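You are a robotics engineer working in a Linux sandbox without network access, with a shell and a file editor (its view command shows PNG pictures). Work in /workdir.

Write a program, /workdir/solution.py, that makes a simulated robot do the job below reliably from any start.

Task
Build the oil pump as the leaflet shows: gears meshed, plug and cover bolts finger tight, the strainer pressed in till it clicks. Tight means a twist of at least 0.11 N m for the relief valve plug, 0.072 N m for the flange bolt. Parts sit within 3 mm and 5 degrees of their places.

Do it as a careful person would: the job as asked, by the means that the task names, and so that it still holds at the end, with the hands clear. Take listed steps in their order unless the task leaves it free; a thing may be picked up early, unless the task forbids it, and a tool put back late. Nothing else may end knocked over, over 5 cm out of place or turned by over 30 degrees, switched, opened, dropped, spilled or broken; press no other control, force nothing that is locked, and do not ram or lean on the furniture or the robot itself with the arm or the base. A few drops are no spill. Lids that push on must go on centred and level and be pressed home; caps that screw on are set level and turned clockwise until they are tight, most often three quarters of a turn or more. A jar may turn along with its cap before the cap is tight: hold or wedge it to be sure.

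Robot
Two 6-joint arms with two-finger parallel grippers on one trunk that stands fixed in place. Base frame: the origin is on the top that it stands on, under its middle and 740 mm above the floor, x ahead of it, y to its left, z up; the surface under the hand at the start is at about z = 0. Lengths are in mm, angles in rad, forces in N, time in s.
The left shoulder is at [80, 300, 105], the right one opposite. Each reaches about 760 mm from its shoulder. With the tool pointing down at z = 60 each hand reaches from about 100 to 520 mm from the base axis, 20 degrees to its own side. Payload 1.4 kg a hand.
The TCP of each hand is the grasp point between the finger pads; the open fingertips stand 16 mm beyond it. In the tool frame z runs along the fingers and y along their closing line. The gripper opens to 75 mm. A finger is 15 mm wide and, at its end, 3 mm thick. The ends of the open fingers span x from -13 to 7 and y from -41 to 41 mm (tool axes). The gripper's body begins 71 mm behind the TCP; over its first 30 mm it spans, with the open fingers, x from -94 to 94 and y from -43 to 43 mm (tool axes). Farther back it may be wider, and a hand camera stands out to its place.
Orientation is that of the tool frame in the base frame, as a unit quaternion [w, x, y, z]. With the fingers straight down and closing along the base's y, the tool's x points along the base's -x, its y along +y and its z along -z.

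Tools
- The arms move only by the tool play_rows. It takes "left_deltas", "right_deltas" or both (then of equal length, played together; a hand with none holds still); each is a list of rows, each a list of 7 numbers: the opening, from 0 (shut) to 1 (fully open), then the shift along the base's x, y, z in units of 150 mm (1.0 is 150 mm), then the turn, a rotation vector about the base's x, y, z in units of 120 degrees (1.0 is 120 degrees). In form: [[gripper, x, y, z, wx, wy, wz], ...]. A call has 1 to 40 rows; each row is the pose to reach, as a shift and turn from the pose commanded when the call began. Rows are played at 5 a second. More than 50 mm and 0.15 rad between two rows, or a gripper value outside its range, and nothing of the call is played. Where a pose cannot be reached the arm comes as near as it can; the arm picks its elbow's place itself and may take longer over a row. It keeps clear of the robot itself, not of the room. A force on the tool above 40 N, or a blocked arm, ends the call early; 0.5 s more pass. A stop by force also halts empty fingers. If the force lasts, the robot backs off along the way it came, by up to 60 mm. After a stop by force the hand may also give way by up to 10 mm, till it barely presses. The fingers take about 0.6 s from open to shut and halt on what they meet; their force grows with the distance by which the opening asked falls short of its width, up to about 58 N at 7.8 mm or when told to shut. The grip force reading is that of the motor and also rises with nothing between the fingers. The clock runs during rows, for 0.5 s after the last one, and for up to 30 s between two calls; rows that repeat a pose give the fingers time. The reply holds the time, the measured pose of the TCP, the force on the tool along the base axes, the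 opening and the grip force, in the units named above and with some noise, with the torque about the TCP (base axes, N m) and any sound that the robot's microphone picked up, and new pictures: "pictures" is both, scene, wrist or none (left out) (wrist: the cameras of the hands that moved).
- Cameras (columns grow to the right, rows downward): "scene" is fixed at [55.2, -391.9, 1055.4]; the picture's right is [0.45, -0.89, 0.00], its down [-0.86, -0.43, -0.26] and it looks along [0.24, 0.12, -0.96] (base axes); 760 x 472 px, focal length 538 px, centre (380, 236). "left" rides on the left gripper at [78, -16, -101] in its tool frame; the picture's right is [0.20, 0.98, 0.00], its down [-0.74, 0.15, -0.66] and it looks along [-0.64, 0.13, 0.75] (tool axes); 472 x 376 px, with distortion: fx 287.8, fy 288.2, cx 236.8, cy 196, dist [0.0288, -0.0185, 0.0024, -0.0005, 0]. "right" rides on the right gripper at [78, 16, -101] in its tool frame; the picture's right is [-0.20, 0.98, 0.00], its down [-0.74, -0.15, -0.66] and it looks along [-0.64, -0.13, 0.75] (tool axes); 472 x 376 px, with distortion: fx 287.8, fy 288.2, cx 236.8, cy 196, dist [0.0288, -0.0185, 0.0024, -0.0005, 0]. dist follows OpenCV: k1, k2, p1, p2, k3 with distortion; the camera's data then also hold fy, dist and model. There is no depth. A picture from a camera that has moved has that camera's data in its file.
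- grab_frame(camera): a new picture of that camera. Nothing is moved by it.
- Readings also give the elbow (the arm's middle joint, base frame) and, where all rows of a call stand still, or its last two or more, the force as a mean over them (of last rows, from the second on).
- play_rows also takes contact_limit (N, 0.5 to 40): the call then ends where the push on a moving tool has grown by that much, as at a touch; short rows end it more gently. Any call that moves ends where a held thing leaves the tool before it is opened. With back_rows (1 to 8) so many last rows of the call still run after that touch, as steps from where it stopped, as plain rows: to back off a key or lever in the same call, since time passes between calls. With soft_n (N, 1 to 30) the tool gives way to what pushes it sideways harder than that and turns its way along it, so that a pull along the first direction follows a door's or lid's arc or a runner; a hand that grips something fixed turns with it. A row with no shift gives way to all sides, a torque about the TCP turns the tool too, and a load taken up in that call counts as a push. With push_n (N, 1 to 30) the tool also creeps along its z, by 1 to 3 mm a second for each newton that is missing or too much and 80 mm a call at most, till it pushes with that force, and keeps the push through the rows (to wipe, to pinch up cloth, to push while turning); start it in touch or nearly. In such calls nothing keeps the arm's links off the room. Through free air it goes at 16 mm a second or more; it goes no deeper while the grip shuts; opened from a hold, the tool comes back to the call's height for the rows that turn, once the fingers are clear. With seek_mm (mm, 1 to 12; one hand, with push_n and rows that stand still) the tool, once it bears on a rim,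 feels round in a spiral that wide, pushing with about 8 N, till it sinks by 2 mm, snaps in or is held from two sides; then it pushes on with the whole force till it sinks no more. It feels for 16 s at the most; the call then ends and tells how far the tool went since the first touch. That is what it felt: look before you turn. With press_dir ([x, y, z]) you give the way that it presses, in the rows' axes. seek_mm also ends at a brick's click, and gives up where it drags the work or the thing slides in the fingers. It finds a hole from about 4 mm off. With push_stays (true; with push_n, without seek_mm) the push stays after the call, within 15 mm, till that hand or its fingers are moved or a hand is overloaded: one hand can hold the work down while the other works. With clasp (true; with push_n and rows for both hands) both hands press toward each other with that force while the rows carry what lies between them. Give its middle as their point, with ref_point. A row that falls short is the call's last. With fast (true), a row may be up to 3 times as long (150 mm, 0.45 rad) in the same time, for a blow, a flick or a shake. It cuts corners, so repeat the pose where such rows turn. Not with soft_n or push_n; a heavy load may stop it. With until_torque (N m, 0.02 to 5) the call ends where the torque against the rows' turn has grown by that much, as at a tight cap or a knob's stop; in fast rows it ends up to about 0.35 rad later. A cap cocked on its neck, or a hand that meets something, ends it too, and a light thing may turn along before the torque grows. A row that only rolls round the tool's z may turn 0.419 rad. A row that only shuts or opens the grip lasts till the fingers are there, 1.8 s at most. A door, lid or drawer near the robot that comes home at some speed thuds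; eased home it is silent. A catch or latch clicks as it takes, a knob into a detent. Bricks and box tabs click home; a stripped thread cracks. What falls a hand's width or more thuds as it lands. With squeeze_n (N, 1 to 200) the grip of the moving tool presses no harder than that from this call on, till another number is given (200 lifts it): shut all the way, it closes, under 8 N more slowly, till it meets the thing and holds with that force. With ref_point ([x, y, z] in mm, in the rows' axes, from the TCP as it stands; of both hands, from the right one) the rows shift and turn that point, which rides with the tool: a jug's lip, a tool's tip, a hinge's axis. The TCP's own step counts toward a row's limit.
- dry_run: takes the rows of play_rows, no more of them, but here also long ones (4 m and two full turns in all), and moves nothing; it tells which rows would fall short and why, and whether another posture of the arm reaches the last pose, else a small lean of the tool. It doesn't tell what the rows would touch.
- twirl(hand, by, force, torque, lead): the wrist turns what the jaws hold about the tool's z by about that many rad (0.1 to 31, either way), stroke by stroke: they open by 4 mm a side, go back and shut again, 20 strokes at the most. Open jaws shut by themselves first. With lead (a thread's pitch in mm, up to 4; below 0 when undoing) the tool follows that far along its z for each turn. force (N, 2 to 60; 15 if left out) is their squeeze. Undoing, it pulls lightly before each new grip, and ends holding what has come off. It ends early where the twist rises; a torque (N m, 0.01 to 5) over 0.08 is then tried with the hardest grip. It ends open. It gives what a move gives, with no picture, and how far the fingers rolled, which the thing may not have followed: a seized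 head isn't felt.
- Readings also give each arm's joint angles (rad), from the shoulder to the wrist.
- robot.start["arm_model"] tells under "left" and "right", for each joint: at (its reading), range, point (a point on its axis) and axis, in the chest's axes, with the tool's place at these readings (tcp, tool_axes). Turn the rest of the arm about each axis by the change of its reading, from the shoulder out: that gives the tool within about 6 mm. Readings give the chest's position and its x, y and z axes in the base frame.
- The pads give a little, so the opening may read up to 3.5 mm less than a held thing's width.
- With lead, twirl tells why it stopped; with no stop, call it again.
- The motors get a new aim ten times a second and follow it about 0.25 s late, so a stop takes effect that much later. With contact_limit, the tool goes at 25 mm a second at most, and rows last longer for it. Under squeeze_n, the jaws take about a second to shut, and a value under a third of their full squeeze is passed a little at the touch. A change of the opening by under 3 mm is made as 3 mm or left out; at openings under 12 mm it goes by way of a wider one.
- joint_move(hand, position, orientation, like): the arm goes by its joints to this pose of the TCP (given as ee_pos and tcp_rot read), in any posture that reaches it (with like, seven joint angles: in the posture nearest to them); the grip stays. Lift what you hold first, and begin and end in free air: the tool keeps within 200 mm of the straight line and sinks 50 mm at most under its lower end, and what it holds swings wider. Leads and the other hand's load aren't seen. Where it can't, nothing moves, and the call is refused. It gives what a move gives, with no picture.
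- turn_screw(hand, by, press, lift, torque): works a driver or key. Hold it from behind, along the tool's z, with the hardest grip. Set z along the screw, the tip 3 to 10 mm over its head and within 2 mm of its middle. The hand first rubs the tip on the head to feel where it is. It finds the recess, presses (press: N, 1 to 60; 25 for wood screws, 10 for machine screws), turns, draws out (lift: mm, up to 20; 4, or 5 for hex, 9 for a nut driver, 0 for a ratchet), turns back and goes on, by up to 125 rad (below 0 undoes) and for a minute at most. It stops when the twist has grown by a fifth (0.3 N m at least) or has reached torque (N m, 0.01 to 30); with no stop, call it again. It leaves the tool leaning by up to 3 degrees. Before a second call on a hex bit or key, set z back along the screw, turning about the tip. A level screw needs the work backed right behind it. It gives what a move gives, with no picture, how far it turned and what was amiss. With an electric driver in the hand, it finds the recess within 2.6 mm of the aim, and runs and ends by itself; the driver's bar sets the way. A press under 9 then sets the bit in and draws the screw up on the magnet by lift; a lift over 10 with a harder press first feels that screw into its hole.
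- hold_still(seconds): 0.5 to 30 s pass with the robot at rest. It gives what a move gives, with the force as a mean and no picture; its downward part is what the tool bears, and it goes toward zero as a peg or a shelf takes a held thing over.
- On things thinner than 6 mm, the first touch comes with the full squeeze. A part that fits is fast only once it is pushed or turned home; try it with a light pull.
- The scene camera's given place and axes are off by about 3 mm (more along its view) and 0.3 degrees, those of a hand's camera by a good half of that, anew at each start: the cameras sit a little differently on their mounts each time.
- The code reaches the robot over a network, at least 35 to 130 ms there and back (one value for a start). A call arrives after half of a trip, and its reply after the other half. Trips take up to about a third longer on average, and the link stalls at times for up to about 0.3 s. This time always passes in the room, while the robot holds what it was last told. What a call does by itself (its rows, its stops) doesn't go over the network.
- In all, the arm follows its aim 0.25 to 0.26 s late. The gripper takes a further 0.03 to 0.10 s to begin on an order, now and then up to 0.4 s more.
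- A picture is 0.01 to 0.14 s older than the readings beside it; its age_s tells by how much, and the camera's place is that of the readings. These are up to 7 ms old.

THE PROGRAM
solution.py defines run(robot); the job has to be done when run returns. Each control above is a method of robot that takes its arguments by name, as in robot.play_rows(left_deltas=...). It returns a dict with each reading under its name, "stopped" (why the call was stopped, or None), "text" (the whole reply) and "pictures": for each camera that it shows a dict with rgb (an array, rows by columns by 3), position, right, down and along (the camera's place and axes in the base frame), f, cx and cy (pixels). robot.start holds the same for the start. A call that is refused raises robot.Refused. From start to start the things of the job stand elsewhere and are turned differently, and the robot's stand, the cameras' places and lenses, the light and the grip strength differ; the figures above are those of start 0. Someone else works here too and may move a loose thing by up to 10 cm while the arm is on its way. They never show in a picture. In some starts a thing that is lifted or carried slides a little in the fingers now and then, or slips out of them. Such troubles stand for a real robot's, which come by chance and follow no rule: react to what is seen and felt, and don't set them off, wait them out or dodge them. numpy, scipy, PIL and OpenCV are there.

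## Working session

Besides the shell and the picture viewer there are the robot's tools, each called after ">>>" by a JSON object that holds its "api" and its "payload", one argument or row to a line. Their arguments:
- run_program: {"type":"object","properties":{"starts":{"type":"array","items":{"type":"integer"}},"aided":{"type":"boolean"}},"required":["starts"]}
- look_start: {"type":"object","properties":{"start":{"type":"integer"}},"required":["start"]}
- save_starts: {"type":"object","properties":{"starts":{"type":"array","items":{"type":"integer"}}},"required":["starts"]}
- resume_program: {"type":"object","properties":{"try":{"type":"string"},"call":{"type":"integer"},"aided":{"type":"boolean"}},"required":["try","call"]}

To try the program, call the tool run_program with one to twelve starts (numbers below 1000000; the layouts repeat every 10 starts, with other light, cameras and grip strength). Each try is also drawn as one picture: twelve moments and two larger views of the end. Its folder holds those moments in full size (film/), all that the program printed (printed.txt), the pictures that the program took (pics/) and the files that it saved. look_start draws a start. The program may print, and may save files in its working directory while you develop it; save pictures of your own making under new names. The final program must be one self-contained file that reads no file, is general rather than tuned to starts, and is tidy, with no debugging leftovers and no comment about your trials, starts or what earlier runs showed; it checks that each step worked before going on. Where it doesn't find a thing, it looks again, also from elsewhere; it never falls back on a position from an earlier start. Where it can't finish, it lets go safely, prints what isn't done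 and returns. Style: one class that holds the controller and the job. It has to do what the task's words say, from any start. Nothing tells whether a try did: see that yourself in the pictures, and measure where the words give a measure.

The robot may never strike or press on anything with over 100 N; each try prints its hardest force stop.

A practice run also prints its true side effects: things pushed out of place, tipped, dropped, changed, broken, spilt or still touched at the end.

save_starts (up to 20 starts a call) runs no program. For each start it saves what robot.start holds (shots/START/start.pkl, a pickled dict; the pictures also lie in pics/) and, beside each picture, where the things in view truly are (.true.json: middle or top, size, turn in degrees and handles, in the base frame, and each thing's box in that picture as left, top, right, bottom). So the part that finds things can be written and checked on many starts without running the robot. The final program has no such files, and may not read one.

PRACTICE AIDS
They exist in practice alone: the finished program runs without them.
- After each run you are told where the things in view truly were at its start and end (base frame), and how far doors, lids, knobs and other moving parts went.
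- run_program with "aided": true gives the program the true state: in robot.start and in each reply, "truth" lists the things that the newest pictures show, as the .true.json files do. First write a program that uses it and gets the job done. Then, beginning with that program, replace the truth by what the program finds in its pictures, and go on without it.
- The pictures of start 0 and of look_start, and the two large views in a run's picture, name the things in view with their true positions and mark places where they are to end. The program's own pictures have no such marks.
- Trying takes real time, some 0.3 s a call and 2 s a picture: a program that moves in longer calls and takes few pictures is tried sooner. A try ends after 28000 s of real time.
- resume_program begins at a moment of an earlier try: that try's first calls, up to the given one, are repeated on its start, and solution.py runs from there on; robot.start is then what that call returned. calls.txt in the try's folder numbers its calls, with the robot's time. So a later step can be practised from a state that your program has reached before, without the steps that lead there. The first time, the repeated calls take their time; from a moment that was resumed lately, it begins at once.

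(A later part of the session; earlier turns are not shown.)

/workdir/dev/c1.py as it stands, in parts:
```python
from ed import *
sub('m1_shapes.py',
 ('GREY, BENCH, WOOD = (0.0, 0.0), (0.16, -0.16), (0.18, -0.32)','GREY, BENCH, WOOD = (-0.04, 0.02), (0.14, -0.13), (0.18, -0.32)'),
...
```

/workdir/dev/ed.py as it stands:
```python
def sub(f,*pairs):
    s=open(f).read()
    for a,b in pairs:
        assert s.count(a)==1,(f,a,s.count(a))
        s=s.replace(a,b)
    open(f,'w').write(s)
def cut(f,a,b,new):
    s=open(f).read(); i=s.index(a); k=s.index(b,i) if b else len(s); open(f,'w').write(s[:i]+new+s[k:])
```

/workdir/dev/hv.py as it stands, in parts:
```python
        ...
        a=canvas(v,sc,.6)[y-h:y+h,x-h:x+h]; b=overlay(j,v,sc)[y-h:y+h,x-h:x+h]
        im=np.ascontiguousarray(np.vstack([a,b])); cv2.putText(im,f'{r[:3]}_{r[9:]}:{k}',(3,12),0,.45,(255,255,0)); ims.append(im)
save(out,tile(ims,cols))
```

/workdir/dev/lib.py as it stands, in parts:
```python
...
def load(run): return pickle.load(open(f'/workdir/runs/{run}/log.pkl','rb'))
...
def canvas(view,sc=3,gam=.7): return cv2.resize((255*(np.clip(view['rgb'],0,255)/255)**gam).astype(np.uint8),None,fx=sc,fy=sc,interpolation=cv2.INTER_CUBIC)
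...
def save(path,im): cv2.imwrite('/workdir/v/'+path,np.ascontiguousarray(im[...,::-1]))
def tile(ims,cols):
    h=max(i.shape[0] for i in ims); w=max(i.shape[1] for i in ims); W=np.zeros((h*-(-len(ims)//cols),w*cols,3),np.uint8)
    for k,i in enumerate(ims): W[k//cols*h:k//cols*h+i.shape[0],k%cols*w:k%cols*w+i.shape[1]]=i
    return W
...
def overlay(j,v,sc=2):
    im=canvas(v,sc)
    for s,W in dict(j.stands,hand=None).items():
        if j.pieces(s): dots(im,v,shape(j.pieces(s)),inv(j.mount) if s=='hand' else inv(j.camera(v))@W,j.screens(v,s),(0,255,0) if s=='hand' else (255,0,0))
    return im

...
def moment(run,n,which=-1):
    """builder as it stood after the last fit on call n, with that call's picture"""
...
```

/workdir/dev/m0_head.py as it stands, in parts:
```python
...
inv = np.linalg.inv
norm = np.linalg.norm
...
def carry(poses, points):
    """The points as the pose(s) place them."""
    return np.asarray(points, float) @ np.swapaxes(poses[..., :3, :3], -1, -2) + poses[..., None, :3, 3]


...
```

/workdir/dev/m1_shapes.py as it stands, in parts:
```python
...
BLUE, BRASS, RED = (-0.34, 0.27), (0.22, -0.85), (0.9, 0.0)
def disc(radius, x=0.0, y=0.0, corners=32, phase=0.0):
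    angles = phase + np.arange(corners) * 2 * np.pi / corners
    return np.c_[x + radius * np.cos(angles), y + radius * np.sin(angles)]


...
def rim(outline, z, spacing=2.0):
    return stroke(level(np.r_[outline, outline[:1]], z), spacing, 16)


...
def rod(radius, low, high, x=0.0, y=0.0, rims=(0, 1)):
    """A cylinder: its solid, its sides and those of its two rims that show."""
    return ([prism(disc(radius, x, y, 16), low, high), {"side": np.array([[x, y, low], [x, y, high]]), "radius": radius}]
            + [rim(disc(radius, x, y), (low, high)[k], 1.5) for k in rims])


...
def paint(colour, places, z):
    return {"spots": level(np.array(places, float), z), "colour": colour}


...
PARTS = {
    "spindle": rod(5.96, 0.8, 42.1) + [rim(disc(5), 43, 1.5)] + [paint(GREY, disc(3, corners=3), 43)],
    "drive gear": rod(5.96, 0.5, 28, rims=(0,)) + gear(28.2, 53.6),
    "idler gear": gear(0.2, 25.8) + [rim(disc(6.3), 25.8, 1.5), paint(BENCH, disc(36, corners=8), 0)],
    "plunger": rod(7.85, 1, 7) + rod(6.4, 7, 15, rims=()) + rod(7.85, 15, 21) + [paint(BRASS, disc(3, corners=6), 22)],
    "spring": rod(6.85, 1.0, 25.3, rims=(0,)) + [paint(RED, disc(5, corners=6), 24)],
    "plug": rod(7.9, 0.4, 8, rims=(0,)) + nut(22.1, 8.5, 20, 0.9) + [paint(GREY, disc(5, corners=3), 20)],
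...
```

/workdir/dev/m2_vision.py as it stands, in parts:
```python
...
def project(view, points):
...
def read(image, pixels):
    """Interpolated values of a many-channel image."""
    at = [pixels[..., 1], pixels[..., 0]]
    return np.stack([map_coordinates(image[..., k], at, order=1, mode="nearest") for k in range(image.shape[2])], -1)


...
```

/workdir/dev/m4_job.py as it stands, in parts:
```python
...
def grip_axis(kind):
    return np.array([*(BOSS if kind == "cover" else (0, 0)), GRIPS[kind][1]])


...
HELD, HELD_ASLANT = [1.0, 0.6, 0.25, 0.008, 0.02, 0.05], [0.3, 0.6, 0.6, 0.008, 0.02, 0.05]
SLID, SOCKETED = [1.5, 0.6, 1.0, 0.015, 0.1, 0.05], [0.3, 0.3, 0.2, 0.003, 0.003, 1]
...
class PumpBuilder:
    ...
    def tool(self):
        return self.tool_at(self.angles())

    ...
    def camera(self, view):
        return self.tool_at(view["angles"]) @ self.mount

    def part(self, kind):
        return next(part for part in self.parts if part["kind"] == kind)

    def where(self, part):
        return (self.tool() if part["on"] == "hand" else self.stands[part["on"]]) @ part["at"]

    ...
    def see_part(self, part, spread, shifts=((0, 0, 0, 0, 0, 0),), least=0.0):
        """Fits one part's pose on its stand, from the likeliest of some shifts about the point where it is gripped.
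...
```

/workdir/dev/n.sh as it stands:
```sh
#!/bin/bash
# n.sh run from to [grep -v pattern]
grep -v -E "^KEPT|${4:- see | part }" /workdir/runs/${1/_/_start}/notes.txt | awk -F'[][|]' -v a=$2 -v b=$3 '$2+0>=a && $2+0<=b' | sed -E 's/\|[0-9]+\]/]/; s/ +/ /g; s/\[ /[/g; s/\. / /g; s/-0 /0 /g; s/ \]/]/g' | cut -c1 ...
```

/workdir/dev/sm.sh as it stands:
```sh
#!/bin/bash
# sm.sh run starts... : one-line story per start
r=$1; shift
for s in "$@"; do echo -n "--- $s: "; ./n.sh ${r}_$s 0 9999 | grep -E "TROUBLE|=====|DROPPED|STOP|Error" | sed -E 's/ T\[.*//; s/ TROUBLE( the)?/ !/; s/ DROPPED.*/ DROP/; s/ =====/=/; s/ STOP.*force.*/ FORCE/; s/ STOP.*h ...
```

>>> {"api": "run_program", "payload": {
  "starts": [31,32,33,34,35,36,37,38,39,40,51,55],
  "aided": true
}}

```text
start 31: the program ran to its end; ended at 374 s after 113 calls; force stops 0; side effects: none; picture: runs/026_start31/film.png
truly, at the start (base frame, mm): idler spindle middle [192.0, -140.0, 30.0], turned -70.0 degrees; drive gear middle [173.0, -88.0, 33.0], turned -70.0 degrees; idler gear middle [254.0, 32.0, 13.0], turned -20.0 degrees; relief plunger middle [209.0, -187.0, 25.0], turned -70.0 degrees; relief spring middle [155.0, -207.0, 25.0], turned -70.0 degrees; pump cover middle [553.0, -171.0, 13.0], turned -40.0 degrees; dowel middle [118.0, -108.0, 24.0], turned -70.0 degrees; dowel middle [136.0, -155.0, 24.0], turned -70.0 degrees; relief valve plug middle [515.0, -346.0, 27.0], turned -39.0 degrees; oil strainer middle [579.0, -402.0, 44.0], turned -39.0 degrees; flange bolt middle [471.0, -385.0, 25.0], turned -39.0 degrees; flange bolt middle [502.0, -410.0, 25.0], turned -22.0 degrees; flange bolt middle [533.0, -435.0, 25.0], turned -5.0 degrees; flange bolt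 middle [564.0, -460.0, 25.0], turned 12.0 degrees; pump leaflet middle [600.0, 26.0, 133.0], turned -42.0 degrees; wide parts block middle [164.0, -145.0, 11.0], turned -70.0 degrees
truly, at the end (base frame, mm): relief spring middle [156.0, -207.0, 25.0], turned -63.0 degrees; pump cover middle [553.0, -171.0, 13.0], turned -40.0 degrees; dowel middle [119.0, -109.0, 24.0], turned -70.0 degrees; dowel middle [136.0, -156.0, 24.0], turned -66.0 degrees; relief valve plug middle [515.0, -346.0, 27.0], turned -39.0 degrees; oil strainer middle [579.0, -402.0, 44.0], turned -39.0 degrees; flange bolt middle [471.0, -385.0, 25.0], turned -39.0 degrees; flange bolt middle [502.0, -410.0, 25.0], turned -22.0 degrees; flange bolt middle [533.0, -435.0, 25.0], turned -5.0 degrees; flange bolt middle [564.0, -460.0, 25.0], turned 12.0 degrees; wide parts block middle [164.0, -146.0, 11.0], turned -70.0 degrees; bolt block middle [538.0, -397.0, 11.0], turned -39.0 degrees
Gave up: the spring is lost. Not done: spring, plug, dowel, dowel, cover, bolt, bolt, bolt, bolt, strainer.
END 373.7

start 32: the program ran to its end; ended at 1685 s after 503 calls; force stops 0; side effects: none; picture: runs/026_start32/film.png
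truly, at the start (base frame, mm): idler spindle middle [203.0, -118.0, 30.0], turned -75.0 degrees; drive gear middle [189.0, -65.0, 33.0], turned -75.0 degrees; idler gear middle [276.0, 128.0, 13.0], turned -54.0 degrees; relief plunger middle [216.0, -166.0, 25.0], turned -75.0 degrees; relief spring middle [160.0, -181.0, 25.0], turned -75.0 degrees; pump cover middle [642.0, -222.0, 13.0], turned -42.0 degrees; dowel middle [146.0, -128.0, 24.0], turned -75.0 degrees; relief valve plug middle [440.0, -353.0, 27.0], turned -29.0 degrees; oil strainer middle [513.0, -397.0, 44.0], turned -29.0 degrees; flange bolt middle [403.0, -399.0, 25.0], turned -29.0 degrees; flange bolt middle [438.0, -419.0, 25.0], turned -12.0 degrees; flange bolt middle [473.0, -438.0, 25.0], turned 5.0 degrees; flange bolt middle [508.0, -457.0, 25.0], turned 22.0 degrees; bolt block middle [472.0, -399.0, 11.0], turned -29.0 degrees; pump leaflet middle [532.0, 93.0, 133.0], turned -47.0 degrees; wide parts block middle [175.0, -120.0, 11.0], turned -75.0 degrees
truly, at the end (base frame, mm): idler gear middle [375.0, -163.0, 59.0], turned -112.0 degrees; pump cover middle [364.0, -152.0, 85.0], turned -45.0 degrees; dowel middle [374.0, -117.0, 70.0], turned -124.0 degrees; relief valve plug middle [422.0, -210.0, 74.0], turned -40.0 degrees; oil strainer middle [353.0, -163.0, 119.0], turned 9.0 degrees; flange bolt middle [412.0, -161.0, 77.0], turned -25.0 degrees; flange bolt middle [316.0, -144.0, 77.0], turned 2.0 degrees; flange bolt middle [373.0, -200.0, 77.0], turned 13.0 degrees; flange bolt middle [356.0, -104.0, 77.0], turned 113.0 degrees; wide parts block middle [176.0, -120.0, 11.0], turned -75.0 degrees; pump leaflet middle [532.0, 93.0, 133.0], turned -47.0 degrees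; bolt block middle [475.0, -401.0, 11.0], turned -27.0 degrees
END 1685.2

start 33: the program ran to its end; ended at 1721 s after 500 calls; force stops 0; side effects: none; picture: runs/026_start33/film.png
truly, at the start (base frame, mm): idler spindle middle [186.0, -115.0, 30.0], turned -61.0 degrees; drive gear middle [160.0, -66.0, 33.0], turned -61.0 degrees; idler gear middle [308.0, 31.0, 13.0], turned -21.0 degrees; relief plunger middle [211.0, -158.0, 25.0], turned -61.0 degrees; relief spring middle [160.0, -186.0, 25.0], turned -61.0 degrees; pump cover middle [562.0, -174.0, 13.0], turned -56.0 degrees; dowel middle [109.0, -95.0, 24.0], turned -61.0 degrees; relief valve plug middle [550.0, -327.0, 27.0], turned -40.0 degrees; oil strainer middle [614.0, -383.0, 44.0], turned -40.0 degrees; flange bolt middle [506.0, -365.0, 25.0], turned -40.0 degrees; flange bolt middle [537.0, -391.0, 25.0], turned -23.0 degrees; flange bolt middle [567.0, -416.0, 25.0], turned -6.0 degrees; flange bolt middle [598.0, -442.0, 25.0], turned 11.0 degrees; pump leaflet middle [561.0, 79.0, 133.0], turned -44.0 degrees; wide parts block middle [160.0, -124.0, 11.0], turned -61.0 degrees
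truly, at the end (base frame, mm): pump cover middle [364.0, -152.0, 85.0], turned -45.0 degrees; dowel middle [373.0, -117.0, 70.0], turned -57.0 degrees; relief valve plug middle [422.0, -210.0, 74.0], turned -39.0 degrees; oil strainer middle [353.0, -164.0, 119.0], turned 1.0 degrees; flange bolt middle [412.0, -161.0, 77.0], turned -28.0 degrees; flange bolt middle [316.0, -144.0, 77.0], turned -25.0 degrees; flange bolt middle [373.0, -200.0, 77.0], turned -41.0 degrees; flange bolt middle [356.0, -104.0, 77.0], turned 38.0 degrees; wide parts block middle [160.0, -123.0, 11.0], turned -61.0 degrees; pump leaflet middle [561.0, 79.0, 133.0], turned -44.0 degrees; bolt block middle [577.0, -379.0, 11.0], turned -39.0 degrees
END 1720.5

start 34: the program ran to its end; ended at 451 s after 141 calls; force stops 0; side effects: none; picture: runs/026_start34/film.png
truly, at the start (base frame, mm): idler spindle middle [199.0, -149.0, 30.0], turned -64.0 degrees; drive gear middle [175.0, -100.0, 33.0], turned -64.0 degrees; idler gear middle [404.0, 150.0, 13.0], turned -44.0 degrees; relief plunger middle [221.0, -194.0, 25.0], turned -64.0 degrees; relief spring middle [168.0, -219.0, 25.0], turned -64.0 degrees; pump cover middle [588.0, -193.0, 13.0], turned -51.0 degrees; dowel middle [123.0, -125.0, 24.0], turned -64.0 degrees; dowel middle [144.0, -170.0, 24.0], turned -64.0 degrees; relief valve plug middle [421.0, -359.0, 27.0], turned -27.0 degrees; oil strainer middle [495.0, -399.0, 44.0], turned -27.0 degrees; flange bolt middle [386.0, -406.0, 25.0], turned -27.0 degrees; flange bolt middle [422.0, -424.0, 25.0], turned -10.0 degrees; flange bolt middle [457.0, -442.0, 25.0], turned 7.0 degrees; flange bolt middle [493.0, -460.0, 25.0],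 turned 24.0 degrees; bolt block middle [454.0, -403.0, 11.0], turned -27.0 degrees; wide parts block middle [172.0, -157.0, 11.0], turned -64.0 degrees
truly, at the end (base frame, mm): drive gear middle [353.0, -140.0, 45.0], turned -90.0 degrees; idler gear middle [375.0, -164.0, 59.0], turned -22.0 degrees; relief spring middle [161.0, -219.0, 25.0], turned -50.0 degrees; pump cover middle [588.0, -193.0, 13.0], turned -51.0 degrees; dowel middle [120.0, -122.0, 24.0], turned -68.0 degrees; dowel middle [140.0, -168.0, 24.0], turned -70.0 degrees; flange bolt middle [386.0, -406.0, 25.0], turned -27.0 degrees; flange bolt middle [422.0, -424.0, 25.0], turned -10.0 degrees; flange bolt middle [457.0, -442.0, 25.0], turned 7.0 degrees; flange bolt middle [493.0, -460.0, 25.0], turned 24.0 degrees; wide parts block middle [167.0, -157.0, 11.0], turned -67.0 degrees; bolt block middle [454.0, -403.0, 11.0], turned -27.0 degrees
Gave up: the spring is lost. Not done: spring, plug, dowel, dowel, cover, bolt, bolt, bolt, bolt, strainer.
END 451.1

start 35: the program ran to its end; ended at 1710 s after 515 calls; force stops 0; side effects: none; picture: runs/026_start35/film.png
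truly, at the start (base frame, mm): idler spindle middle [172.0, -107.0, 30.0], turned -68.0 degrees; drive gear middle [152.0, -56.0, 33.0], turned -68.0 degrees; idler gear middle [248.0, 62.0, 13.0], turned -37.0 degrees; relief plunger middle [191.0, -153.0, 25.0], turned -68.0 degrees; relief spring middle [137.0, -175.0, 25.0], turned -68.0 degrees; pump cover middle [558.0, -288.0, 13.0], turned -15.0 degrees; relief valve plug middle [473.0, -403.0, 27.0], turned -41.0 degrees; oil strainer middle [535.0, -461.0, 44.0], turned -41.0 degrees; flange bolt middle [427.0, -441.0, 25.0], turned -41.0 degrees; flange bolt middle [457.0, -467.0, 25.0], turned -24.0 degrees; flange bolt middle [488.0, -493.0, 25.0], turned -7.0 degrees; flange bolt middle [518.0, -519.0, 25.0], turned 10.0 degrees; pump leaflet middle [585.0, 35.0, 133.0], turned -44.0 degrees; bolt block middle [494.0, -455.0, 11.0], turned -41.0 degrees; wide parts block middle [145.0, -113.0, 11.0], turned -68.0 degrees
truly, at the end (base frame, mm): pump cover middle [364.0, -152.0, 85.0], turned -45.0 degrees; dowel middle [373.0, -117.0, 70.0], turned -79.0 degrees; relief valve plug middle [422.0, -210.0, 74.0], turned -40.0 degrees; oil strainer middle [353.0, -164.0, 119.0], turned 16.0 degrees; flange bolt middle [373.0, -200.0, 77.0], turned -40.0 degrees; flange bolt middle [356.0, -104.0, 77.0], turned 32.0 degrees; wide parts block middle [145.0, -112.0, 11.0], turned -68.0 degrees; pump leaflet middle [585.0, 35.0, 133.0], turned -44.0 degrees; bolt block middle [496.0, -456.0, 11.0], turned -41.0 degrees
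END 1710.2

start 36: the program ran to its end; ended at 1731 s after 510 calls; force stops 0; side effects: none; picture: runs/026_start36/film.png
truly, at the start (base frame, mm): idler spindle middle [179.0, -110.0, 30.0], turned -40.0 degrees; drive gear middle [137.0, -74.0, 33.0], turned -40.0 degrees; idler gear middle [265.0, 89.0, 13.0], turned -16.0 degrees; relief plunger middle [217.0, -142.0, 25.0], turned -40.0 degrees; relief spring middle [180.0, -186.0, 25.0], turned -40.0 degrees; pump cover middle [589.0, -203.0, 13.0], turned -43.0 degrees; dowel middle [99.0, -119.0, 24.0], turned -40.0 degrees; dowel middle [138.0, -151.0, 24.0], turned -40.0 degrees; relief valve plug middle [448.0, -329.0, 27.0], turned -38.0 degrees; oil strainer middle [513.0, -385.0, 44.0], turned -38.0 degrees; flange bolt middle [404.0, -369.0, 25.0], turned -38.0 degrees; flange bolt middle [436.0, -393.0, 25.0], turned -21.0 degrees; flange bolt middle [467.0, -418.0, 25.0], turned -4.0 degrees; flange bolt middle [498.0, -443.0, 25.0], turned 13.0 degrees; bolt block middle [472.0, -380.0, 11.0], turned -38.0 degrees; pump leaflet middle [547.0, 95.0, 133.0], turned -44.0 degrees
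truly, at the end (base frame, mm): idler gear middle [376.0, -163.0, 59.0], turned -67.0 degrees; pump cover middle [365.0, -152.0, 85.0], turned -45.0 degrees; dowel middle [374.0, -117.0, 70.0], turned -147.0 degrees; relief valve plug middle [422.0, -210.0, 74.0], turned -39.0 degrees; oil strainer middle [354.0, -164.0, 119.0], turned -6.0 degrees; flange bolt middle [316.0, -144.0, 77.0], turned -26.0 degrees; flange bolt middle [373.0, -200.0, 77.0], turned 70.0 degrees; flange bolt middle [356.0, -104.0, 77.0], turned 32.0 degrees; wide parts block middle [157.0, -128.0, 11.0], turned -41.0 degrees; bolt block middle [474.0, -382.0, 11.0], turned -37.0 degrees; pump leaflet middle [547.0, 95.0, 133.0], turned -44.0 degrees
END 1731.2

start 37: the simulator could not run this start; take another

start 38: the program ran to its end; ended at 1762 s after 530 calls; force stops 0; side effects: none; picture: runs/026_start38/film.png
truly, at the start (base frame, mm): idler spindle middle [187.0, 5.0, 30.0], turned -44.0 degrees; drive gear middle [147.0, 43.0, 33.0], turned -44.0 degrees; idler gear middle [317.0, -21.0, 13.0], turned -41.0 degrees; relief plunger middle [223.0, -30.0, 25.0], turned -44.0 degrees; relief spring middle [183.0, -72.0, 25.0], turned -44.0 degrees; pump cover middle [645.0, -192.0, 13.0], turned -45.0 degrees; dowel middle [107.0, 1.0, 24.0], turned -44.0 degrees; dowel middle [143.0, -34.0, 24.0], turned -44.0 degrees; relief valve plug middle [512.0, -361.0, 27.0], turned -31.0 degrees; oil strainer middle [583.0, -408.0, 44.0], turned -31.0 degrees; flange bolt middle [473.0, -406.0, 25.0], turned -31.0 degrees; flange bolt middle [507.0, -426.0, 25.0], turned -14.0 degrees; flange bolt middle [541.0, -447.0, 25.0], turned 3.0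 degrees; flange bolt middle [575.0, -468.0, 25.0], turned 20.0 degrees; pump leaflet middle [528.0, 118.0, 133.0], turned -42.0 degrees; bolt block middle [541.0, -409.0, 11.0], turned -31.0 degrees
truly, at the end (base frame, mm): pump cover middle [364.0, -152.0, 85.0], turned -45.0 degrees; dowel middle [374.0, -117.0, 70.0], turned -57.0 degrees; relief valve plug middle [422.0, -210.0, 74.0], turned -106.0 degrees; oil strainer middle [353.0, -163.0, 119.0], turned 9.0 degrees; flange bolt middle [316.0, -144.0, 77.0], turned -26.0 degrees; flange bolt middle [373.0, -200.0, 77.0], turned 19.0 degrees; flange bolt middle [356.0, -104.0, 77.0], turned 30.0 degrees; wide parts block middle [164.0, -11.0, 11.0], turned -44.0 degrees; pump leaflet middle [528.0, 118.0, 133.0], turned -42.0 degrees; bolt block middle [544.0, -410.0, 11.0], turned -31.0 degrees
END 1761.7

start 39: the program ran to its end; ended at 1777 s after 518 calls; force stops 0; side effects: none; picture: runs/026_start39/film.png
truly, at the start (base frame, mm): idler spindle middle [188.0, -116.0, 30.0], turned -77.0 degrees; drive gear middle [176.0, -62.0, 33.0], turned -77.0 degrees; idler gear middle [191.0, 45.0, 13.0], turned -35.0 degrees; relief plunger middle [200.0, -164.0, 25.0], turned -77.0 degrees; relief spring middle [143.0, -177.0, 25.0], turned -77.0 degrees; pump cover middle [549.0, -169.0, 13.0], turned -46.0 degrees; dowel middle [119.0, -75.0, 24.0], turned -77.0 degrees; dowel middle [131.0, -124.0, 24.0], turned -77.0 degrees; relief valve plug middle [568.0, -336.0, 27.0], turned -42.0 degrees; oil strainer middle [629.0, -395.0, 44.0], turned -42.0 degrees; flange bolt middle [522.0, -372.0, 25.0], turned -42.0 degrees; flange bolt middle [552.0, -399.0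, 25.0], turned -25.0 degrees; flange bolt middle [581.0, -426.0, 25.0], turned -8.0 degrees; flange bolt middle [611.0, -453.0, 25.0], turned 9.0 degrees; pump leaflet middle [553.0, 93.0, 133.0], turned -46.0 degrees; wide parts block middle [160.0, -117.0, 11.0], turned -77.0 degrees
truly, at the end (base frame, mm): pump cover middle [364.0, -152.0, 85.0], turned -45.0 degrees; dowel middle [373.0, -117.0, 70.0], turned -124.0 degrees; relief valve plug middle [422.0, -210.0, 74.0], turned -39.0 degrees; oil strainer middle [353.0, -163.0, 119.0], turned -2.0 degrees; flange bolt middle [316.0, -144.0, 77.0], turned -25.0 degrees; flange bolt middle [373.0, -200.0, 77.0], turned -110.0 degrees; flange bolt middle [356.0, -104.0, 77.0], turned 33.0 degrees; wide parts block middle [160.0, -117.0, 11.0], turned -77.0 degrees; pump leaflet middle [553.0, 93.0, 133.0], turned -46.0 degrees; bolt block middle [591.0, -389.0, 11.0], turned -41.0 degrees
END 1777.3

start 40: the program ran to its end; ended at 1785 s after 520 calls; force stops 0; side effects: none; picture: runs/026_start40/film.png
truly, at the start (base frame, mm): idler spindle middle [186.0, -94.0, 30.0], turned -53.0 degrees; drive gear middle [153.0, -50.0, 33.0], turned -53.0 degrees; idler gear middle [225.0, 8.0, 13.0], turned -65.0 degrees; relief plunger middle [216.0, -134.0, 25.0], turned -53.0 degrees; relief spring middle [170.0, -169.0, 25.0], turned -53.0 degrees; pump cover middle [601.0, -254.0, 13.0], turned -34.0 degrees; dowel middle [107.0, -85.0, 24.0], turned -53.0 degrees; dowel middle [137.0, -125.0, 24.0], turned -53.0 degrees; relief valve plug middle [411.0, -375.0, 27.0], turned -14.0 degrees; oil strainer middle [493.0, -398.0, 44.0], turned -14.0 degrees; flange bolt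 middle [387.0, -428.0, 25.0], turned -14.0 degrees; flange bolt middle [426.0, -438.0, 25.0], turned 3.0 degrees; flange bolt middle [465.0, -448.0, 25.0], turned 20.0 degrees; flange bolt middle [504.0, -457.0, 25.0], turned 37.0 degrees; bolt block middle [453.0, -411.0, 11.0], turned -14.0 degrees; pump leaflet middle [506.0, 79.0, 133.0], turned -48.0 degrees
truly, at the end (base frame, mm): pump cover middle [364.0, -152.0, 85.0], turned -45.0 degrees; dowel middle [373.0, -117.0, 70.0], turned -57.0 degrees; relief valve plug middle [422.0, -210.0, 74.0], turned -40.0 degrees; oil strainer middle [353.0, -163.0, 119.0], turned 29.0 degrees; flange bolt middle [316.0, -144.0, 77.0], turned 37.0 degrees; flange bolt middle [373.0, -200.0, 77.0], turned 154.0 degrees; flange bolt middle [356.0, -104.0, 77.0], turned -17.0 degrees; wide parts block middle [161.0, -107.0, 11.0], turned -54.0 degrees; pump leaflet middle [506.0, 79.0, 133.0], turned -48.0 degrees; bolt block middle [456.0, -413.0, 11.0], turned -13.0 degrees
END 1784.6

start 51: the program ran to its end; ended at 482 s after 151 calls; force stops 0; side effects: none; picture: runs/026_start51/film.png
truly, at the start (base frame, mm): idler spindle middle [192.0, -140.0, 30.0], turned -70.0 degrees; drive gear middle [173.0, -88.0, 33.0], turned -70.0 degrees; idler gear middle [254.0, 32.0, 13.0], turned -20.0 degrees; relief plunger middle [209.0, -187.0, 25.0], turned -70.0 degrees; relief spring middle [155.0, -207.0, 25.0], turned -70.0 degrees; pump cover middle [553.0, -171.0, 13.0], turned -40.0 degrees; dowel middle [118.0, -108.0, 24.0], turned -70.0 degrees; dowel middle [136.0, -155.0, 24.0], turned -70.0 degrees; relief valve plug middle [515.0, -346.0, 27.0], turned -39.0 degrees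; oil strainer middle [579.0, -402.0, 44.0], turned -39.0 degrees; flange bolt middle [471.0, -385.0, 25.0], turned -39.0 degrees; flange bolt middle [502.0, -410.0, 25.0], turned -22.0 degrees; flange bolt middle [533.0, -435.0, 25.0], turned -5.0 degrees; flange bolt middle [564.0, -460.0, 25.0], turned 12.0 degrees; pump leaflet middle [600.0, 26.0, 133.0], turned -42.0 degrees; wide parts block middle [164.0, -145.0, 11.0], turned -70.0 degrees
truly, at the end (base frame, mm): drive gear middle [353.0, -141.0, 45.0], turned -91.0 degrees; idler gear middle [376.0, -164.0, 59.0], turned -67.0 degrees; relief spring middle [156.0, -208.0, 25.0], turned -54.0 degrees; pump cover middle [553.0, -171.0, 13.0], turned -40.0 degrees; dowel middle [117.0, -110.0, 24.0], turned -68.0 degrees; dowel middle [135.0, -156.0, 24.0], turned -69.0 degrees; relief valve plug middle [515.0, -346.0, 27.0], turned -39.0 degrees; oil strainer middle [579.0, -402.0, 44.0], turned -39.0 degrees; flange bolt middle [502.0, -410.0, 25.0], turned -22.0 degrees; flange bolt middle [533.0, -435.0, 25.0], turned -5.0 degrees; flange bolt middle [564.0, -460.0, 25.0], turned 12.0 degrees; wide parts block middle [163.0, -146.0, 11.0], turned -69.0 degrees; bolt block middle [538.0, -397.0, 11.0], turned -39.0 degrees
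Gave up: the spring is lost. Not done: spring, plug, dowel, dowel, cover, bolt, bolt, bolt, bolt, strainer.
END 481.7

start 55: the program ran to its end; ended at 1701 s after 500 calls; force stops 0; side effects: none; picture: runs/026_start55/film.png
truly, at the start (base frame, mm): idler spindle middle [172.0, -107.0, 30.0], turned -68.0 degrees; drive gear middle [152.0, -56.0, 33.0], turned -68.0 degrees; idler gear middle [248.0, 62.0, 13.0], turned -37.0 degrees; relief plunger middle [191.0, -153.0, 25.0], turned -68.0 degrees; relief spring middle [137.0, -175.0, 25.0], turned -68.0 degrees; pump cover middle [558.0, -288.0, 13.0], turned -15.0 degrees; dowel middle [98.0, -77.0, 24.0], turned -68.0 degrees; dowel middle [117.0, -124.0, 24.0], turned -68.0 degrees; relief valve plug middle [473.0, -403.0, 27.0], turned -41.0 degrees; oil strainer middle [535.0, -461.0, 44.0], turned -41.0 degrees; flange bolt middle [427.0, -441.0, 25.0], turned -41.0 degrees; flange bolt middle [457.0, -467.0, 25.0], turned -24.0 degrees; flange bolt middle [488.0, -493.0, 25.0], turned -7.0 degrees; flange bolt middle [518.0, -519.0, 25.0], turned 10.0 degrees; pump leaflet middle [585.0, 35.0, 133.0], turned -44.0 degrees; bolt block middle [494.0, -455.0, 11.0], turned -41.0 degrees
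truly, at the end (base frame, mm): pump cover middle [364.0, -152.0, 85.0], turned -45.0 degrees; dowel middle [374.0, -117.0, 70.0], turned -79.0 degrees; relief valve plug middle [422.0, -210.0, 74.0], turned -40.0 degrees; oil strainer middle [353.0, -163.0, 119.0], turned 17.0 degrees; flange bolt middle [316.0, -144.0, 77.0], turned -21.0 degrees; flange bolt middle [373.0, -200.0, 77.0], turned -40.0 degrees; flange bolt middle [356.0, -104.0, 77.0], turned 20.0 degrees; wide parts block middle [146.0, -112.0, 11.0], turned -68.0 degrees; pump leaflet middle [585.0, 35.0, 133.0], turned -44.0 degrees; bolt block middle [498.0, -457.0, 11.0], turned -39.0 degrees
END 1700.9
```

```bash
cd /workdir/dev; ./sm.sh 026 31 32 33 34 35 36 38 39 40 51 55 | sed -E 's/; [0-9]+= [a-z ]+(\(\+[0-9]\))?(; [0-9]+= [a-z ]+(\(\+[0-9]\))?)*(; [0-9]+= )/ ..\4/g'; ./n.sh 026_31 73 90 " see " | cut -c1-110;  ./n.sh 026_34 73 95 " see " | cut -c1-110
```

```text
--- 31:  ..; 70= spring; 79 ! spring has moved(+2); 93 ! hand met something; 98 ! spring has moved
--- 32:  ..; 87= plug; 149 STOP stopped in row 9 (right hand): the to ..; 193= bolt; 265 STOP stopped in row 7 (right hand): the to; 269= bolt; 337 STOP stopped in row 12 (right hand): the t; 341= bolt; 407 STOP stopped in row 17 (right hand): the t; 411= bolt; 481 STOP stopped in row 6 (right hand): the to; 485= strainer
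--- 33:  ..; 87= plug; 145 STOP stopped in row 8 (right hand): the to ..; 189= bolt; 256 STOP stopped in row 7 (right hand): the to; 261= bolt; 330 STOP stopped in row 8 (right hand): the to; 335= bolt; 401 STOP stopped in row 9 (right hand): the to; 405= bolt; 474 STOP stopped in row 8 (right hand): the to; 478= strainer
--- 34:  ..; 77= spring; 102 ! spring has moved; 128 ! hand met something
--- 35:  ..; 88= plug; 151 STOP stopped in row 9 (right hand): the to ..; 194= bolt; 265 STOP stopped in row 9 (right hand): the to; 269= bolt; 337 STOP stopped in row 8 (right hand): the to; 341= bolt; 413 STOP stopped in row 8 (right hand): the to; 417= bolt; 488 STOP stopped in row 8 (right hand): the to; 493= strainer
--- 36:  ..; 90= plug; 153 STOP stopped in row 9 (right hand): the to ..; 195= bolt; 264 STOP stopped in row 9 (right hand): the to; 268= bolt; 336 STOP stopped in row 8 (right hand): the to; 341= bolt; 409 STOP stopped in row 17 (right hand): the t; 413= bolt; 483 STOP stopped in row 8 (right hand): the to; 488= strainer
--- 38:  ..; 90= plug; 156 STOP stopped in row 17 (right hand): the t ..; 202= bolt; 276 STOP stopped in row 7 (right hand): the to; 280= bolt; 351 STOP stopped in row 8 (right hand): the to; 356= bolt; 426 STOP stopped in row 9 (right hand): the to; 430= bolt; 501 STOP stopped in row 9 (right hand): the to; 506= strainer
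--- 39:  ..; 90= plug; 152 STOP stopped in row 9 (right hand): the to ..; 196= bolt; 267 STOP stopped in row 9 (right hand): the to; 271= bolt; 341 STOP stopped in row 8 (right hand): the to; 346= bolt; 415 STOP stopped in row 17 (right hand): the t; 419= bolt; 489 STOP stopped in row 9 (right hand): the to; 493= strainer
--- 40: ; 16= spindle; 22 SLIP ..; 93= plug; 154 STOP stopped in row 9 (right hand): the to ..; 198= bolt; 269 STOP stopped in row 18 (right hand): the t; 273= bolt; 342 STOP stopped in row 8 (right hand): the to; 346= bolt; 418 STOP stopped in row 6 (right hand): the to; 422= bolt; 495 STOP stopped in row 15 (right hand): the t; 499= strainer
--- 51:  ..; 74= spring; 116 ! spring has moved
--- 55:  ..; 85= plug; 145 STOP stopped in row 9 (right hand): the to ..; 188= bolt; 257 STOP stopped in row 8 (right hand): the to; 262= bolt; 330 STOP stopped in row 8 (right hand): the to; 334= bolt; 405 STOP stopped in row 8 (right hand): the to; 409= bolt; 476 STOP stopped in row 10 (right hand): the t; 480= strainer
[74] part spring 0.20 [0 0 0 0 0 -0.] 0
[74] seated 0.20 [0 0 0 0 0 -0.] T[155, -206] z[12, 38] y-70 t0
[74] part spring 0.20 [0 0 0 0 0 -0.] 0
[74] seated 0.20 [0 0 0 0 0 -0.] T[155, -206] z[12, 38] y-70 t0
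[75] spied 0 0.92 [145.1 -206.4 20.1 -145.9 90] T[155, -206] z[12, 38] y-70 t0
[76] closer 0.87 [146.1 -209 20.3 -115.6 90] T[155, -206] z[12, 38] y-70 t0
[77] grip spring 60.00 1 0 18.96 3.82 6.00
[79] TROUBLE the spring has moved
[82] grip spring 60.00 0 0 36.58 21.44 6.00
[84] TROUBLE the spring has moved
[87] grip spring 515.66 1 16 41.28 11.64 90.00
[89] TROUBLE the spring has moved
[73] sunk 6 [0.8 0.3 -3.3 0.2 -0.3 -0.1] [-6.4, -1.2, -2.7] T[423, -210] z[69, 92] y-105 t0
[74] sunk 10.00 [0.8 0.2 -9.2 0.1 -0.2 -0.1] [-5.5, -0.5, -2.4] T[423, -210] z[63, 86] y-105 t0
[76] proud False T[422, -210] z[15, 37] y-103 t0
[77] bore 0.46
[77] ===== spring
[78] part spring 0.20 [0 0 0 0 0 -0.] 0
[78] TROUBLE the spring is lost
[81] part spring 0.20 [0 0 0 0 0 0.] 0
[81] seated 0.20 [0 0 0 0 0 0.] T[169, -219] z[12, 38] y-64 t0
[81] part spring 0.20 [0 0 0 0 0 0.] 0
[81] seated 0.20 [0 0 0 0 0 0.] T[169, -219] z[12, 38] y-64 t0
[82] spied 0 1.06 [160.6 -218.7 20.1 -154.3 90] T[169, -219] z[12, 38] y-64 t0
[83] closer 0.73 [164.1 -218.7 20.1 -30.2 90] T[169, -219] z[12, 38] y-64 t0
[84] grip spring 60.00 0 0 16.45 1.05 6.00
[94] shut 0.00 36.40 [0.3 -1.2 -2.8 0.2 0.6 0.2] T[166, -219] z[11, 40] y-56 t8
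[94] TROUBLE the spring is lost
```

```bash
cd /workdir/dev; cat > pv.py <<'E'
# usage: pv.py out cols kind halfsize run:call,... : raw crop + overlay crop round a part
from lib import *
import sys
out,cols,kind,H=sys.argv[1],int(sys.argv[2]),sys.argv[3],int(sys.argv[4]); ims=[]; sc=int(round(110/H))
for a in sys.argv[5:]:
    r,n=a.split(':'); r=r.replace('_','_start')
    for k in n.split(','):
        j=moment(r,int(k)); v=j.view; P=[p for p in j.parts if p['kind']==kind]
        W=[j.where(p) if p['on'] else p['at'] for p in P]; w=min(W,key=lambda w:norm(np.cross(w[:3,3]-j.tool()[:3,3],j.tool()[:3,2])))
        c=project(v,carry(inv(j.camera(v))@w,[grip_axis(kind)]))[0]; x,y=(np.clip(c,H,[472-H,376-H])*sc).astype(int); h=H*sc
        a=canvas(v,sc,.7)[y-h:y+h,x-h:x+h]; b=overlay(j,v,sc)[y-h:y+h,x-h:x+h]
        im=np.ascontiguousarray(np.vstack([a,b])); cv2.putText(im,f'{r[:3]}_{r[9:]}:{k}',(3,12),0,.45,(255,255,0)); ims.append(im)
save(out,tile(ims,cols))
E
./n.sh 026_32 73 87 " see " | grep -E "part spring|=====" | cut -c1-70; python3 pv.py a.png 7 spring 28 026_31:71,74 026_34:78,81 026_32:74,76,80
```

```text
[73] part spring 0.60 [0 0 0 0 0 -0.] 10
[75] part spring 0.65 [0.2 -0.1 0 0 0 -0.2] 13
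[79] part spring 0.80 [0.8 -0.7 0.1 -0.1 -0.2 0.3] 17
[80] part spring 0.83 [0 0.1 0 0 0.1 0.2] 17
[81] part spring 0.82 [0 0 0 0 0 0.2] 17
[82] part spring 0.74 [0 0 0 0 0 0.2] 17
[87] ===== plug
```

View /workdir/v/a.png

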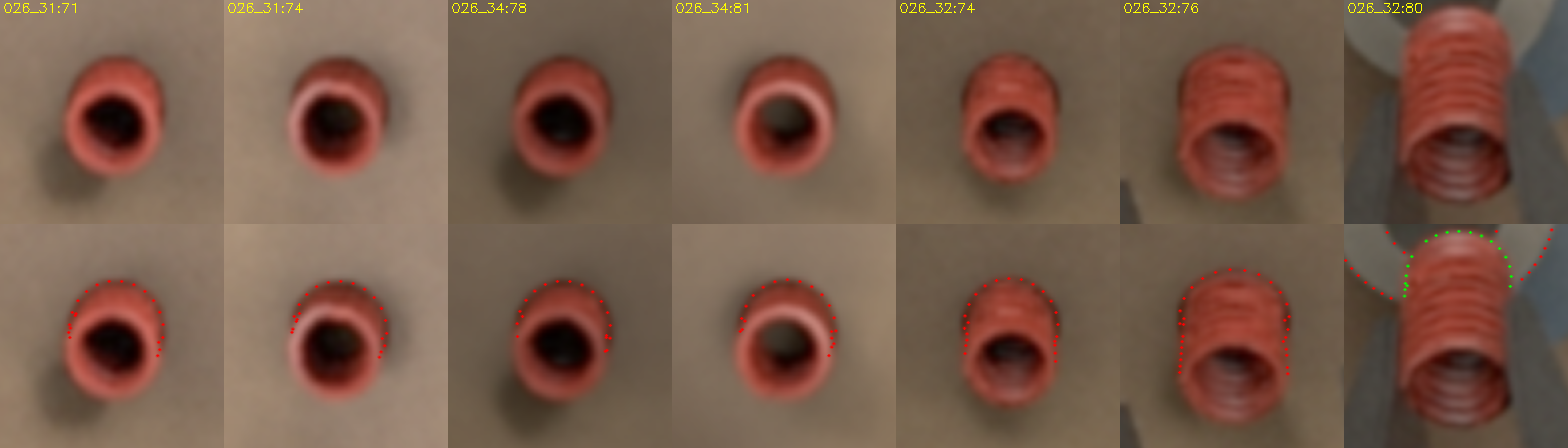

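```bash
cd /workdir/dev; cat > t27.py <<'E'
from lib import *
import copy
M=[]
for run in ['026_start%d'%s for s in (31,32,33,34,35,36,38,39,40,51,55)]:
    fits=pickle.load(open(f'/workdir/runs/{run}/fits.pkl','rb')); seen=set()
    for n,w,snap in fits:
        p=next(p for p in snap['parts'] if p['kind']=='spring')
        if w[:2]==('part','spring') and n not in seen and len(seen)<5 and p['on'] in('hand','parts block') and not (run[-2:] in('31','34','51') and len(seen)>1): seen.add(n); M.append(moment(run,n))
print(len(M))
def ev(P):
    PARTS['spring']=P; out=[]
    for j in M:
        p=j.part('spring'); at=p['at']; N=[]; j.note=lambda *w:N.append(w)
        s=j.see_part(p,HELD if p['on']=='hand' else SOCKETED); p['at']=at; out.append((p['on']=='hand',s,N[0][4],*N[0][3][:3]))
    a=np.array(out); return ' '.join(f"{'hand' if h else 'block'}: min {a[a[:,0]==h,1].min():.2f} mean {a[a[:,0]==h,1].mean():.2f} n{a[a[:,0]==h,2].mean():.0f} d{np.abs(a[a[:,0]==h,3:]).mean(0).round(2)}" for h in(0,1))
base=lambda top:rod(6.85,1.0,top,rims=(0,))+[paint(RED,disc(5,corners=6),24)]
print('old',ev(base(25.3)))
for z in (24.5,25.3,26):
    for r in (6.6,6.85): print('outer',z,r,ev(base(z)+[rim(disc(r),z,1.5)]))
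for r in (4.7,5.1): print('both',r,ev(base(25.3)+[rim(disc(6.85),25.3,1.5),rim(disc(r),25.3,1.5)]))
E
python3 t27.py
```

```text
46
old block: min 0.20 mean 0.52 n9 d[0.06 0.04 0.  ] hand: min 0.70 mean 0.87 n18 d[0.02 0.01 0.01]
outer 24.5 6.6 block: min 0.73 mean 0.94 n35 d[0.08 0.2  0.06] hand: min 0.70 mean 0.86 n34 d[0.15 0.04 0.03]
outer 24.5 6.85 block: min 0.70 mean 0.97 n35 d[0.08 0.14 0.03] hand: min 0.65 mean 0.83 n34 d[0.16 0.04 0.06]
outer 25.3 6.6 block: min 0.69 mean 0.96 n35 d[0.11 0.07 0.02] hand: min 0.59 mean 0.75 n34 d[0.25 0.04 0.06]
outer 25.3 6.85 block: min 0.70 mean 0.97 n35 d[0.07 0.11 0.04] hand: min 0.60 mean 0.69 n34 d[0.24 0.05 0.06]
outer 26 6.6 block: min 0.74 mean 0.97 n36 d[0.15 0.24 0.06] hand: min 0.64 mean 0.72 n34 d[0.2  0.03 0.03]
outer 26 6.85 block: min 0.75 mean 0.96 n35 d[0.11 0.24 0.08] hand: min 0.61 mean 0.70 n34 d[0.23 0.04 0.03]
both 4.7 block: min 0.69 mean 0.89 n55 d[0.11 0.18 0.05] hand: min 0.49 mean 0.59 n53 d[0.25 0.05 0.06]
both 5.1 block: min 0.70 mean 0.95 n56 d[0.08 0.07 0.03] hand: min 0.52 mean 0.64 n52 d[0.23 0.07 0.06]
```

```bash
cd /workdir/dev; python3 - <<'E'
from ed import *
sub('m1_shapes.py',('rod(6.85, 1.0, 25.3, rims=(0,))','rod(6.8, 1.0, 24.6)'))
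E
cat > st.py <<'E'
# st.py RUN : near-miss statistics
import sys,glob,re,collections
import numpy as np
for d in sorted(glob.glob(f'/workdir/runs/{sys.argv[1]}_start*')):
    kind=None; C=collections.defaultdict(lambda:collections.Counter()); k=0; tw=[]; ev=[]; last=None
    try: L=open(d+'/notes.txt').read().split('\n')
    except Exception: continue
    for l in L:
        w=l.split()
        if len(w)<2: continue
        n=w[0].strip('[]').split('|')[0]
        if w[1]=='=====': k+=1; kind=f"{k}{w[2][:3]}"; 
        elif w[1]=='hover': C[kind]['h']+=1
        elif w[1]=='sunk': C[kind]['s']+=1
        elif w[1]=='stroke':
            C[kind]['k']+=1
            if last: tw.append(last); last=None
        elif w[1]=='twist': last=w[2][2:]
        elif w[1]=='HEARD' and 'snap' not in l: ev.append(f'{n}{w[2:]}')
        elif w[1] in('MOVED','REACH'): ev.append(f'{n}{w[1]}')
        elif w[1]=='SLID?': ev.append(f'{n}{kind}S{w[2][2:]}/{w[3][2:]}')
        elif w[1]=='TROUBLE': ev.append(f'{n}!{" ".join(w[3:6])}')
    base={'dow':1,'cov':1,'bol':1,'plu':2,'str':5}
    odd=[f"{k}:h{c['h']}s{c['s']}" for k,c in C.items() if c['s']>(3 if 'str' in k else 1 if k[-3:] in('dow','cov','bol') or k=='6plu' else 2)]
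    print(d.split('start')[1],' '.join(odd),'| k',[c['k'] for c in C.values() if c['k']],' '.join(tw),'|',' '.join(ev[:9]))
E
python3 st.py 026
```

```text
31  | k []  | 71!spring is lost 79!spring has moved 84!spring has moved 89!spring has moved 93REACH 93!hand met something 98!spring has moved 111!spring is lost
32 14str:h1s4 | k [11, 13, 13, 13, 13] 08 42 33 33 34 | 1637dowS67/82
33 14str:h2s6 | k [11, 13, 13, 13, 13] 96 42 46 40 35 | 1587dowS60/51 1597dowS46/50 1718dowS57/71 1728dowS66/61
34  | k []  | 533idlS28/67 78!spring is lost 94!spring is lost 102!spring has moved 116!spring is lost 120!spring is lost 128REACH 128!hand met something 139!spring is lost
35 14str:h2s5 | k [11, 13, 13, 13, 13] 07 39 34 36 41 | 1647dowS42/40
36 14str:h2s4 | k [11, 13, 13, 13, 13] 02 36 40 37 40 | 855sprS78/78
38 14str:h2s4 | k [11, 13, 13, 13, 13] 80 35 42 34 43 | 855sprS78/83 1697dowS69/69
39 14str:h2s6 | k [11, 13, 13, 13, 13] 03 39 39 39 37 | 
40 13bol:h3s2 14str:h1s4 | k [11, 13, 13, 13, 13] 04 42 35 36 39 | 22!spindle is lost 1667dowS55/54 1687dowS53/58
51  | k []  | 75!spring is lost 92!spring is lost 108!spring is lost 116!spring has moved 119MOVED 119!spring is lost 133!spring is lost 149!spring is lost
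55 14str:h1s5 | k [11, 13, 13, 13, 13] 95 37 36 35 36 | 513idlS65/67 1577dowS48/64 1587dowS40/53
```

```bash
cd /workdir/dev; for s in 32 38; do ./n.sh 026_$s 140 160 " see | part " | grep -E "STOP|twist|stroke" | cut -c1-150; done; python3 - <<'E'
from lib import *
st,log=load('026_start32')
for n in range(146,152):
    nm,k,r=log[n-1]; print(n,len(k['right_deltas']),np.degrees(r['right_joint angles'][6]).round(1),r['right_wrist_torque'],r['right_gripper_width'],r['stopped'])
E
./n.sh 026_55 150 160 " see " | cut -c1-100; ./n.sh 026_34 51 56 " see "| cut -c1-100
```

```text
[141] stroke 8 64.95 21.10 [0.2 -0.9 -1.6 0.3 0.1 0.7] [0.07] [3.5, -0.9, 5.2] T[422, -210] z[66, 86] y18 t0
[145] stroke 9 64.34 21.10 [-0.5 -0.9 -0.1 0.2 0 0.2] [0.07] [5.7, 0.9, 1.7] T[422, -210] z[65, 85] y-162 t0
 [149] STOP stopped in row 9 (right hand): the torque grew by the amount asked; the commanded pose is 
[150] twist 1.08 21.40
[150] stroke 10 63.56 21.10 [0.6 0.2 -0.7 0.1 0 0.7] [0.07] [-10.6, -0.1, -0.5] T[422, -210] z[64, 84] y18 t0
[143] stroke 7 65.76 21.00 [0.7 -1.4 -1.5 0.1 0 1.2] [0.09] [5.1, 1.0, 2.4] T[422, -210] z[67, 87] y-163 t0
[147] stroke 8 65.04 21.00 [0.4 0.5 0.3 0.1 0 0.2] [0.08] [5.6, -0.1, 2.7] T[422, -210] z[66, 86] y17 t0
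[151] stroke 9 64.11 21.00 [0.3 -0.7 -1.1 0.1 0 -0.1] [0.1] [5.7, -0.5, 2.1] T[422, -210] z[65, 85] y-162 t0
 [156] STOP stopped in row 17 (right hand): the torque grew by the amount asked; the commanded pose is
[157] twist 0.80 21.10
[157] stroke 10 63.37 21.00 [0.6 -1.1 -1.3 0.2 0 0.7] [0.1] [8.9, 3.4, 3.9] T[422, -210] z[65, 85] y17 t0
146 1 81.9 [-0.02, -0.01, 0.06] 34.9 None
147 39 -83.9 [-0.01, -0.01, -0.06] 34.9 None
148 1 -84.2 [-0.01, 0.26, -0.04] 21.1 None
149 25 -30.0 [-0.11, 0.02, -0.25] 21.1 stopped in row 9 (right hand): the torque grew by the amount asked; the commanded pose is now the measured one
150 5 -27.4 [-0.25, -0.35, 1.16] 21.4 None
151 3 -27.4 [0.09, -0.08, 0.65] 21.4 None
[150] part dowel 1.05 [0.1 -0.3 -0.1 0 0 -1.3] 26
[150] grip dowel 0.00 0 10 1.30 0.14 False
[152] part dowel 0.91 [0.2 -0.3 -0.1 0 0 17.9] 26
[154] shut 8.40 59.80 [0.6 -0.4 0.1 0 -0.1 -0.2] T[99, -77] z[14, 34] y-68 t0
[156] part dowel 0.65 [0.4 -0.6 0 0 -1.6 0.1] 18
[157] part dowel 0.48 [-0.4 -0.2 0 0 -0.7 0.1] 17
[157] part dowel 0.64 [-0.5 -0.1 -0.2 0 -3.3 -0.1] 18
[157] SLID? 0.48 0.64
[158] part dowel 0.40 [0.3 0.4 0 0 0.4 0] 18
[158] part dowel 0.53 [0.5 0.3 -0.3 0.1 1.4 0] 20
[158] SLID? 0.40 0.53
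[158] hover [0.6 0 1.6 0.2 1.4 0.2] T[374, -117] z[74, 95] y-75 t5
[159] sunk 8.00 [0.7 0 -7.3 -0.1 -0.3 -0.1] [1.6, 1.8, 1.4] T[373, -117] z[65, 86] y-76 t3
[51] shut 39.00 51.20 [-0.9 0.9 -0.6 1.3 0.1 1.7] T[404, 151] z[0, 26] y-43 t0
[53] part idler gear 0.28 [-0.1 0.5 0.1 0.1 1.3 2] 157
[53] part idler gear 0.67 [-1.1 0.4 -3.3 0.5 -0.4 -0.2] 171
[53] SLID? 0.28 0.67
[54] part idler gear 0.66 [-0.2 0.1 0 -0.5 0.7 -1.1] 166
[55] part idler gear 0.64 [-0.1 0 0 0 0 -0.4] 164
[55] hover [-1.6 1.1 4.8 0.4 0.3 -0.7] T[372, -163] z[77, 104] y-23 t1
[56] part idler gear 0.66 [0 0 0 -0.1 0 -0.1] 166
[56] hover [-0.4 -0.3 4.7 0.2 0.1 -0.4] T[374, -164] z[77, 103] y-22 t1
```

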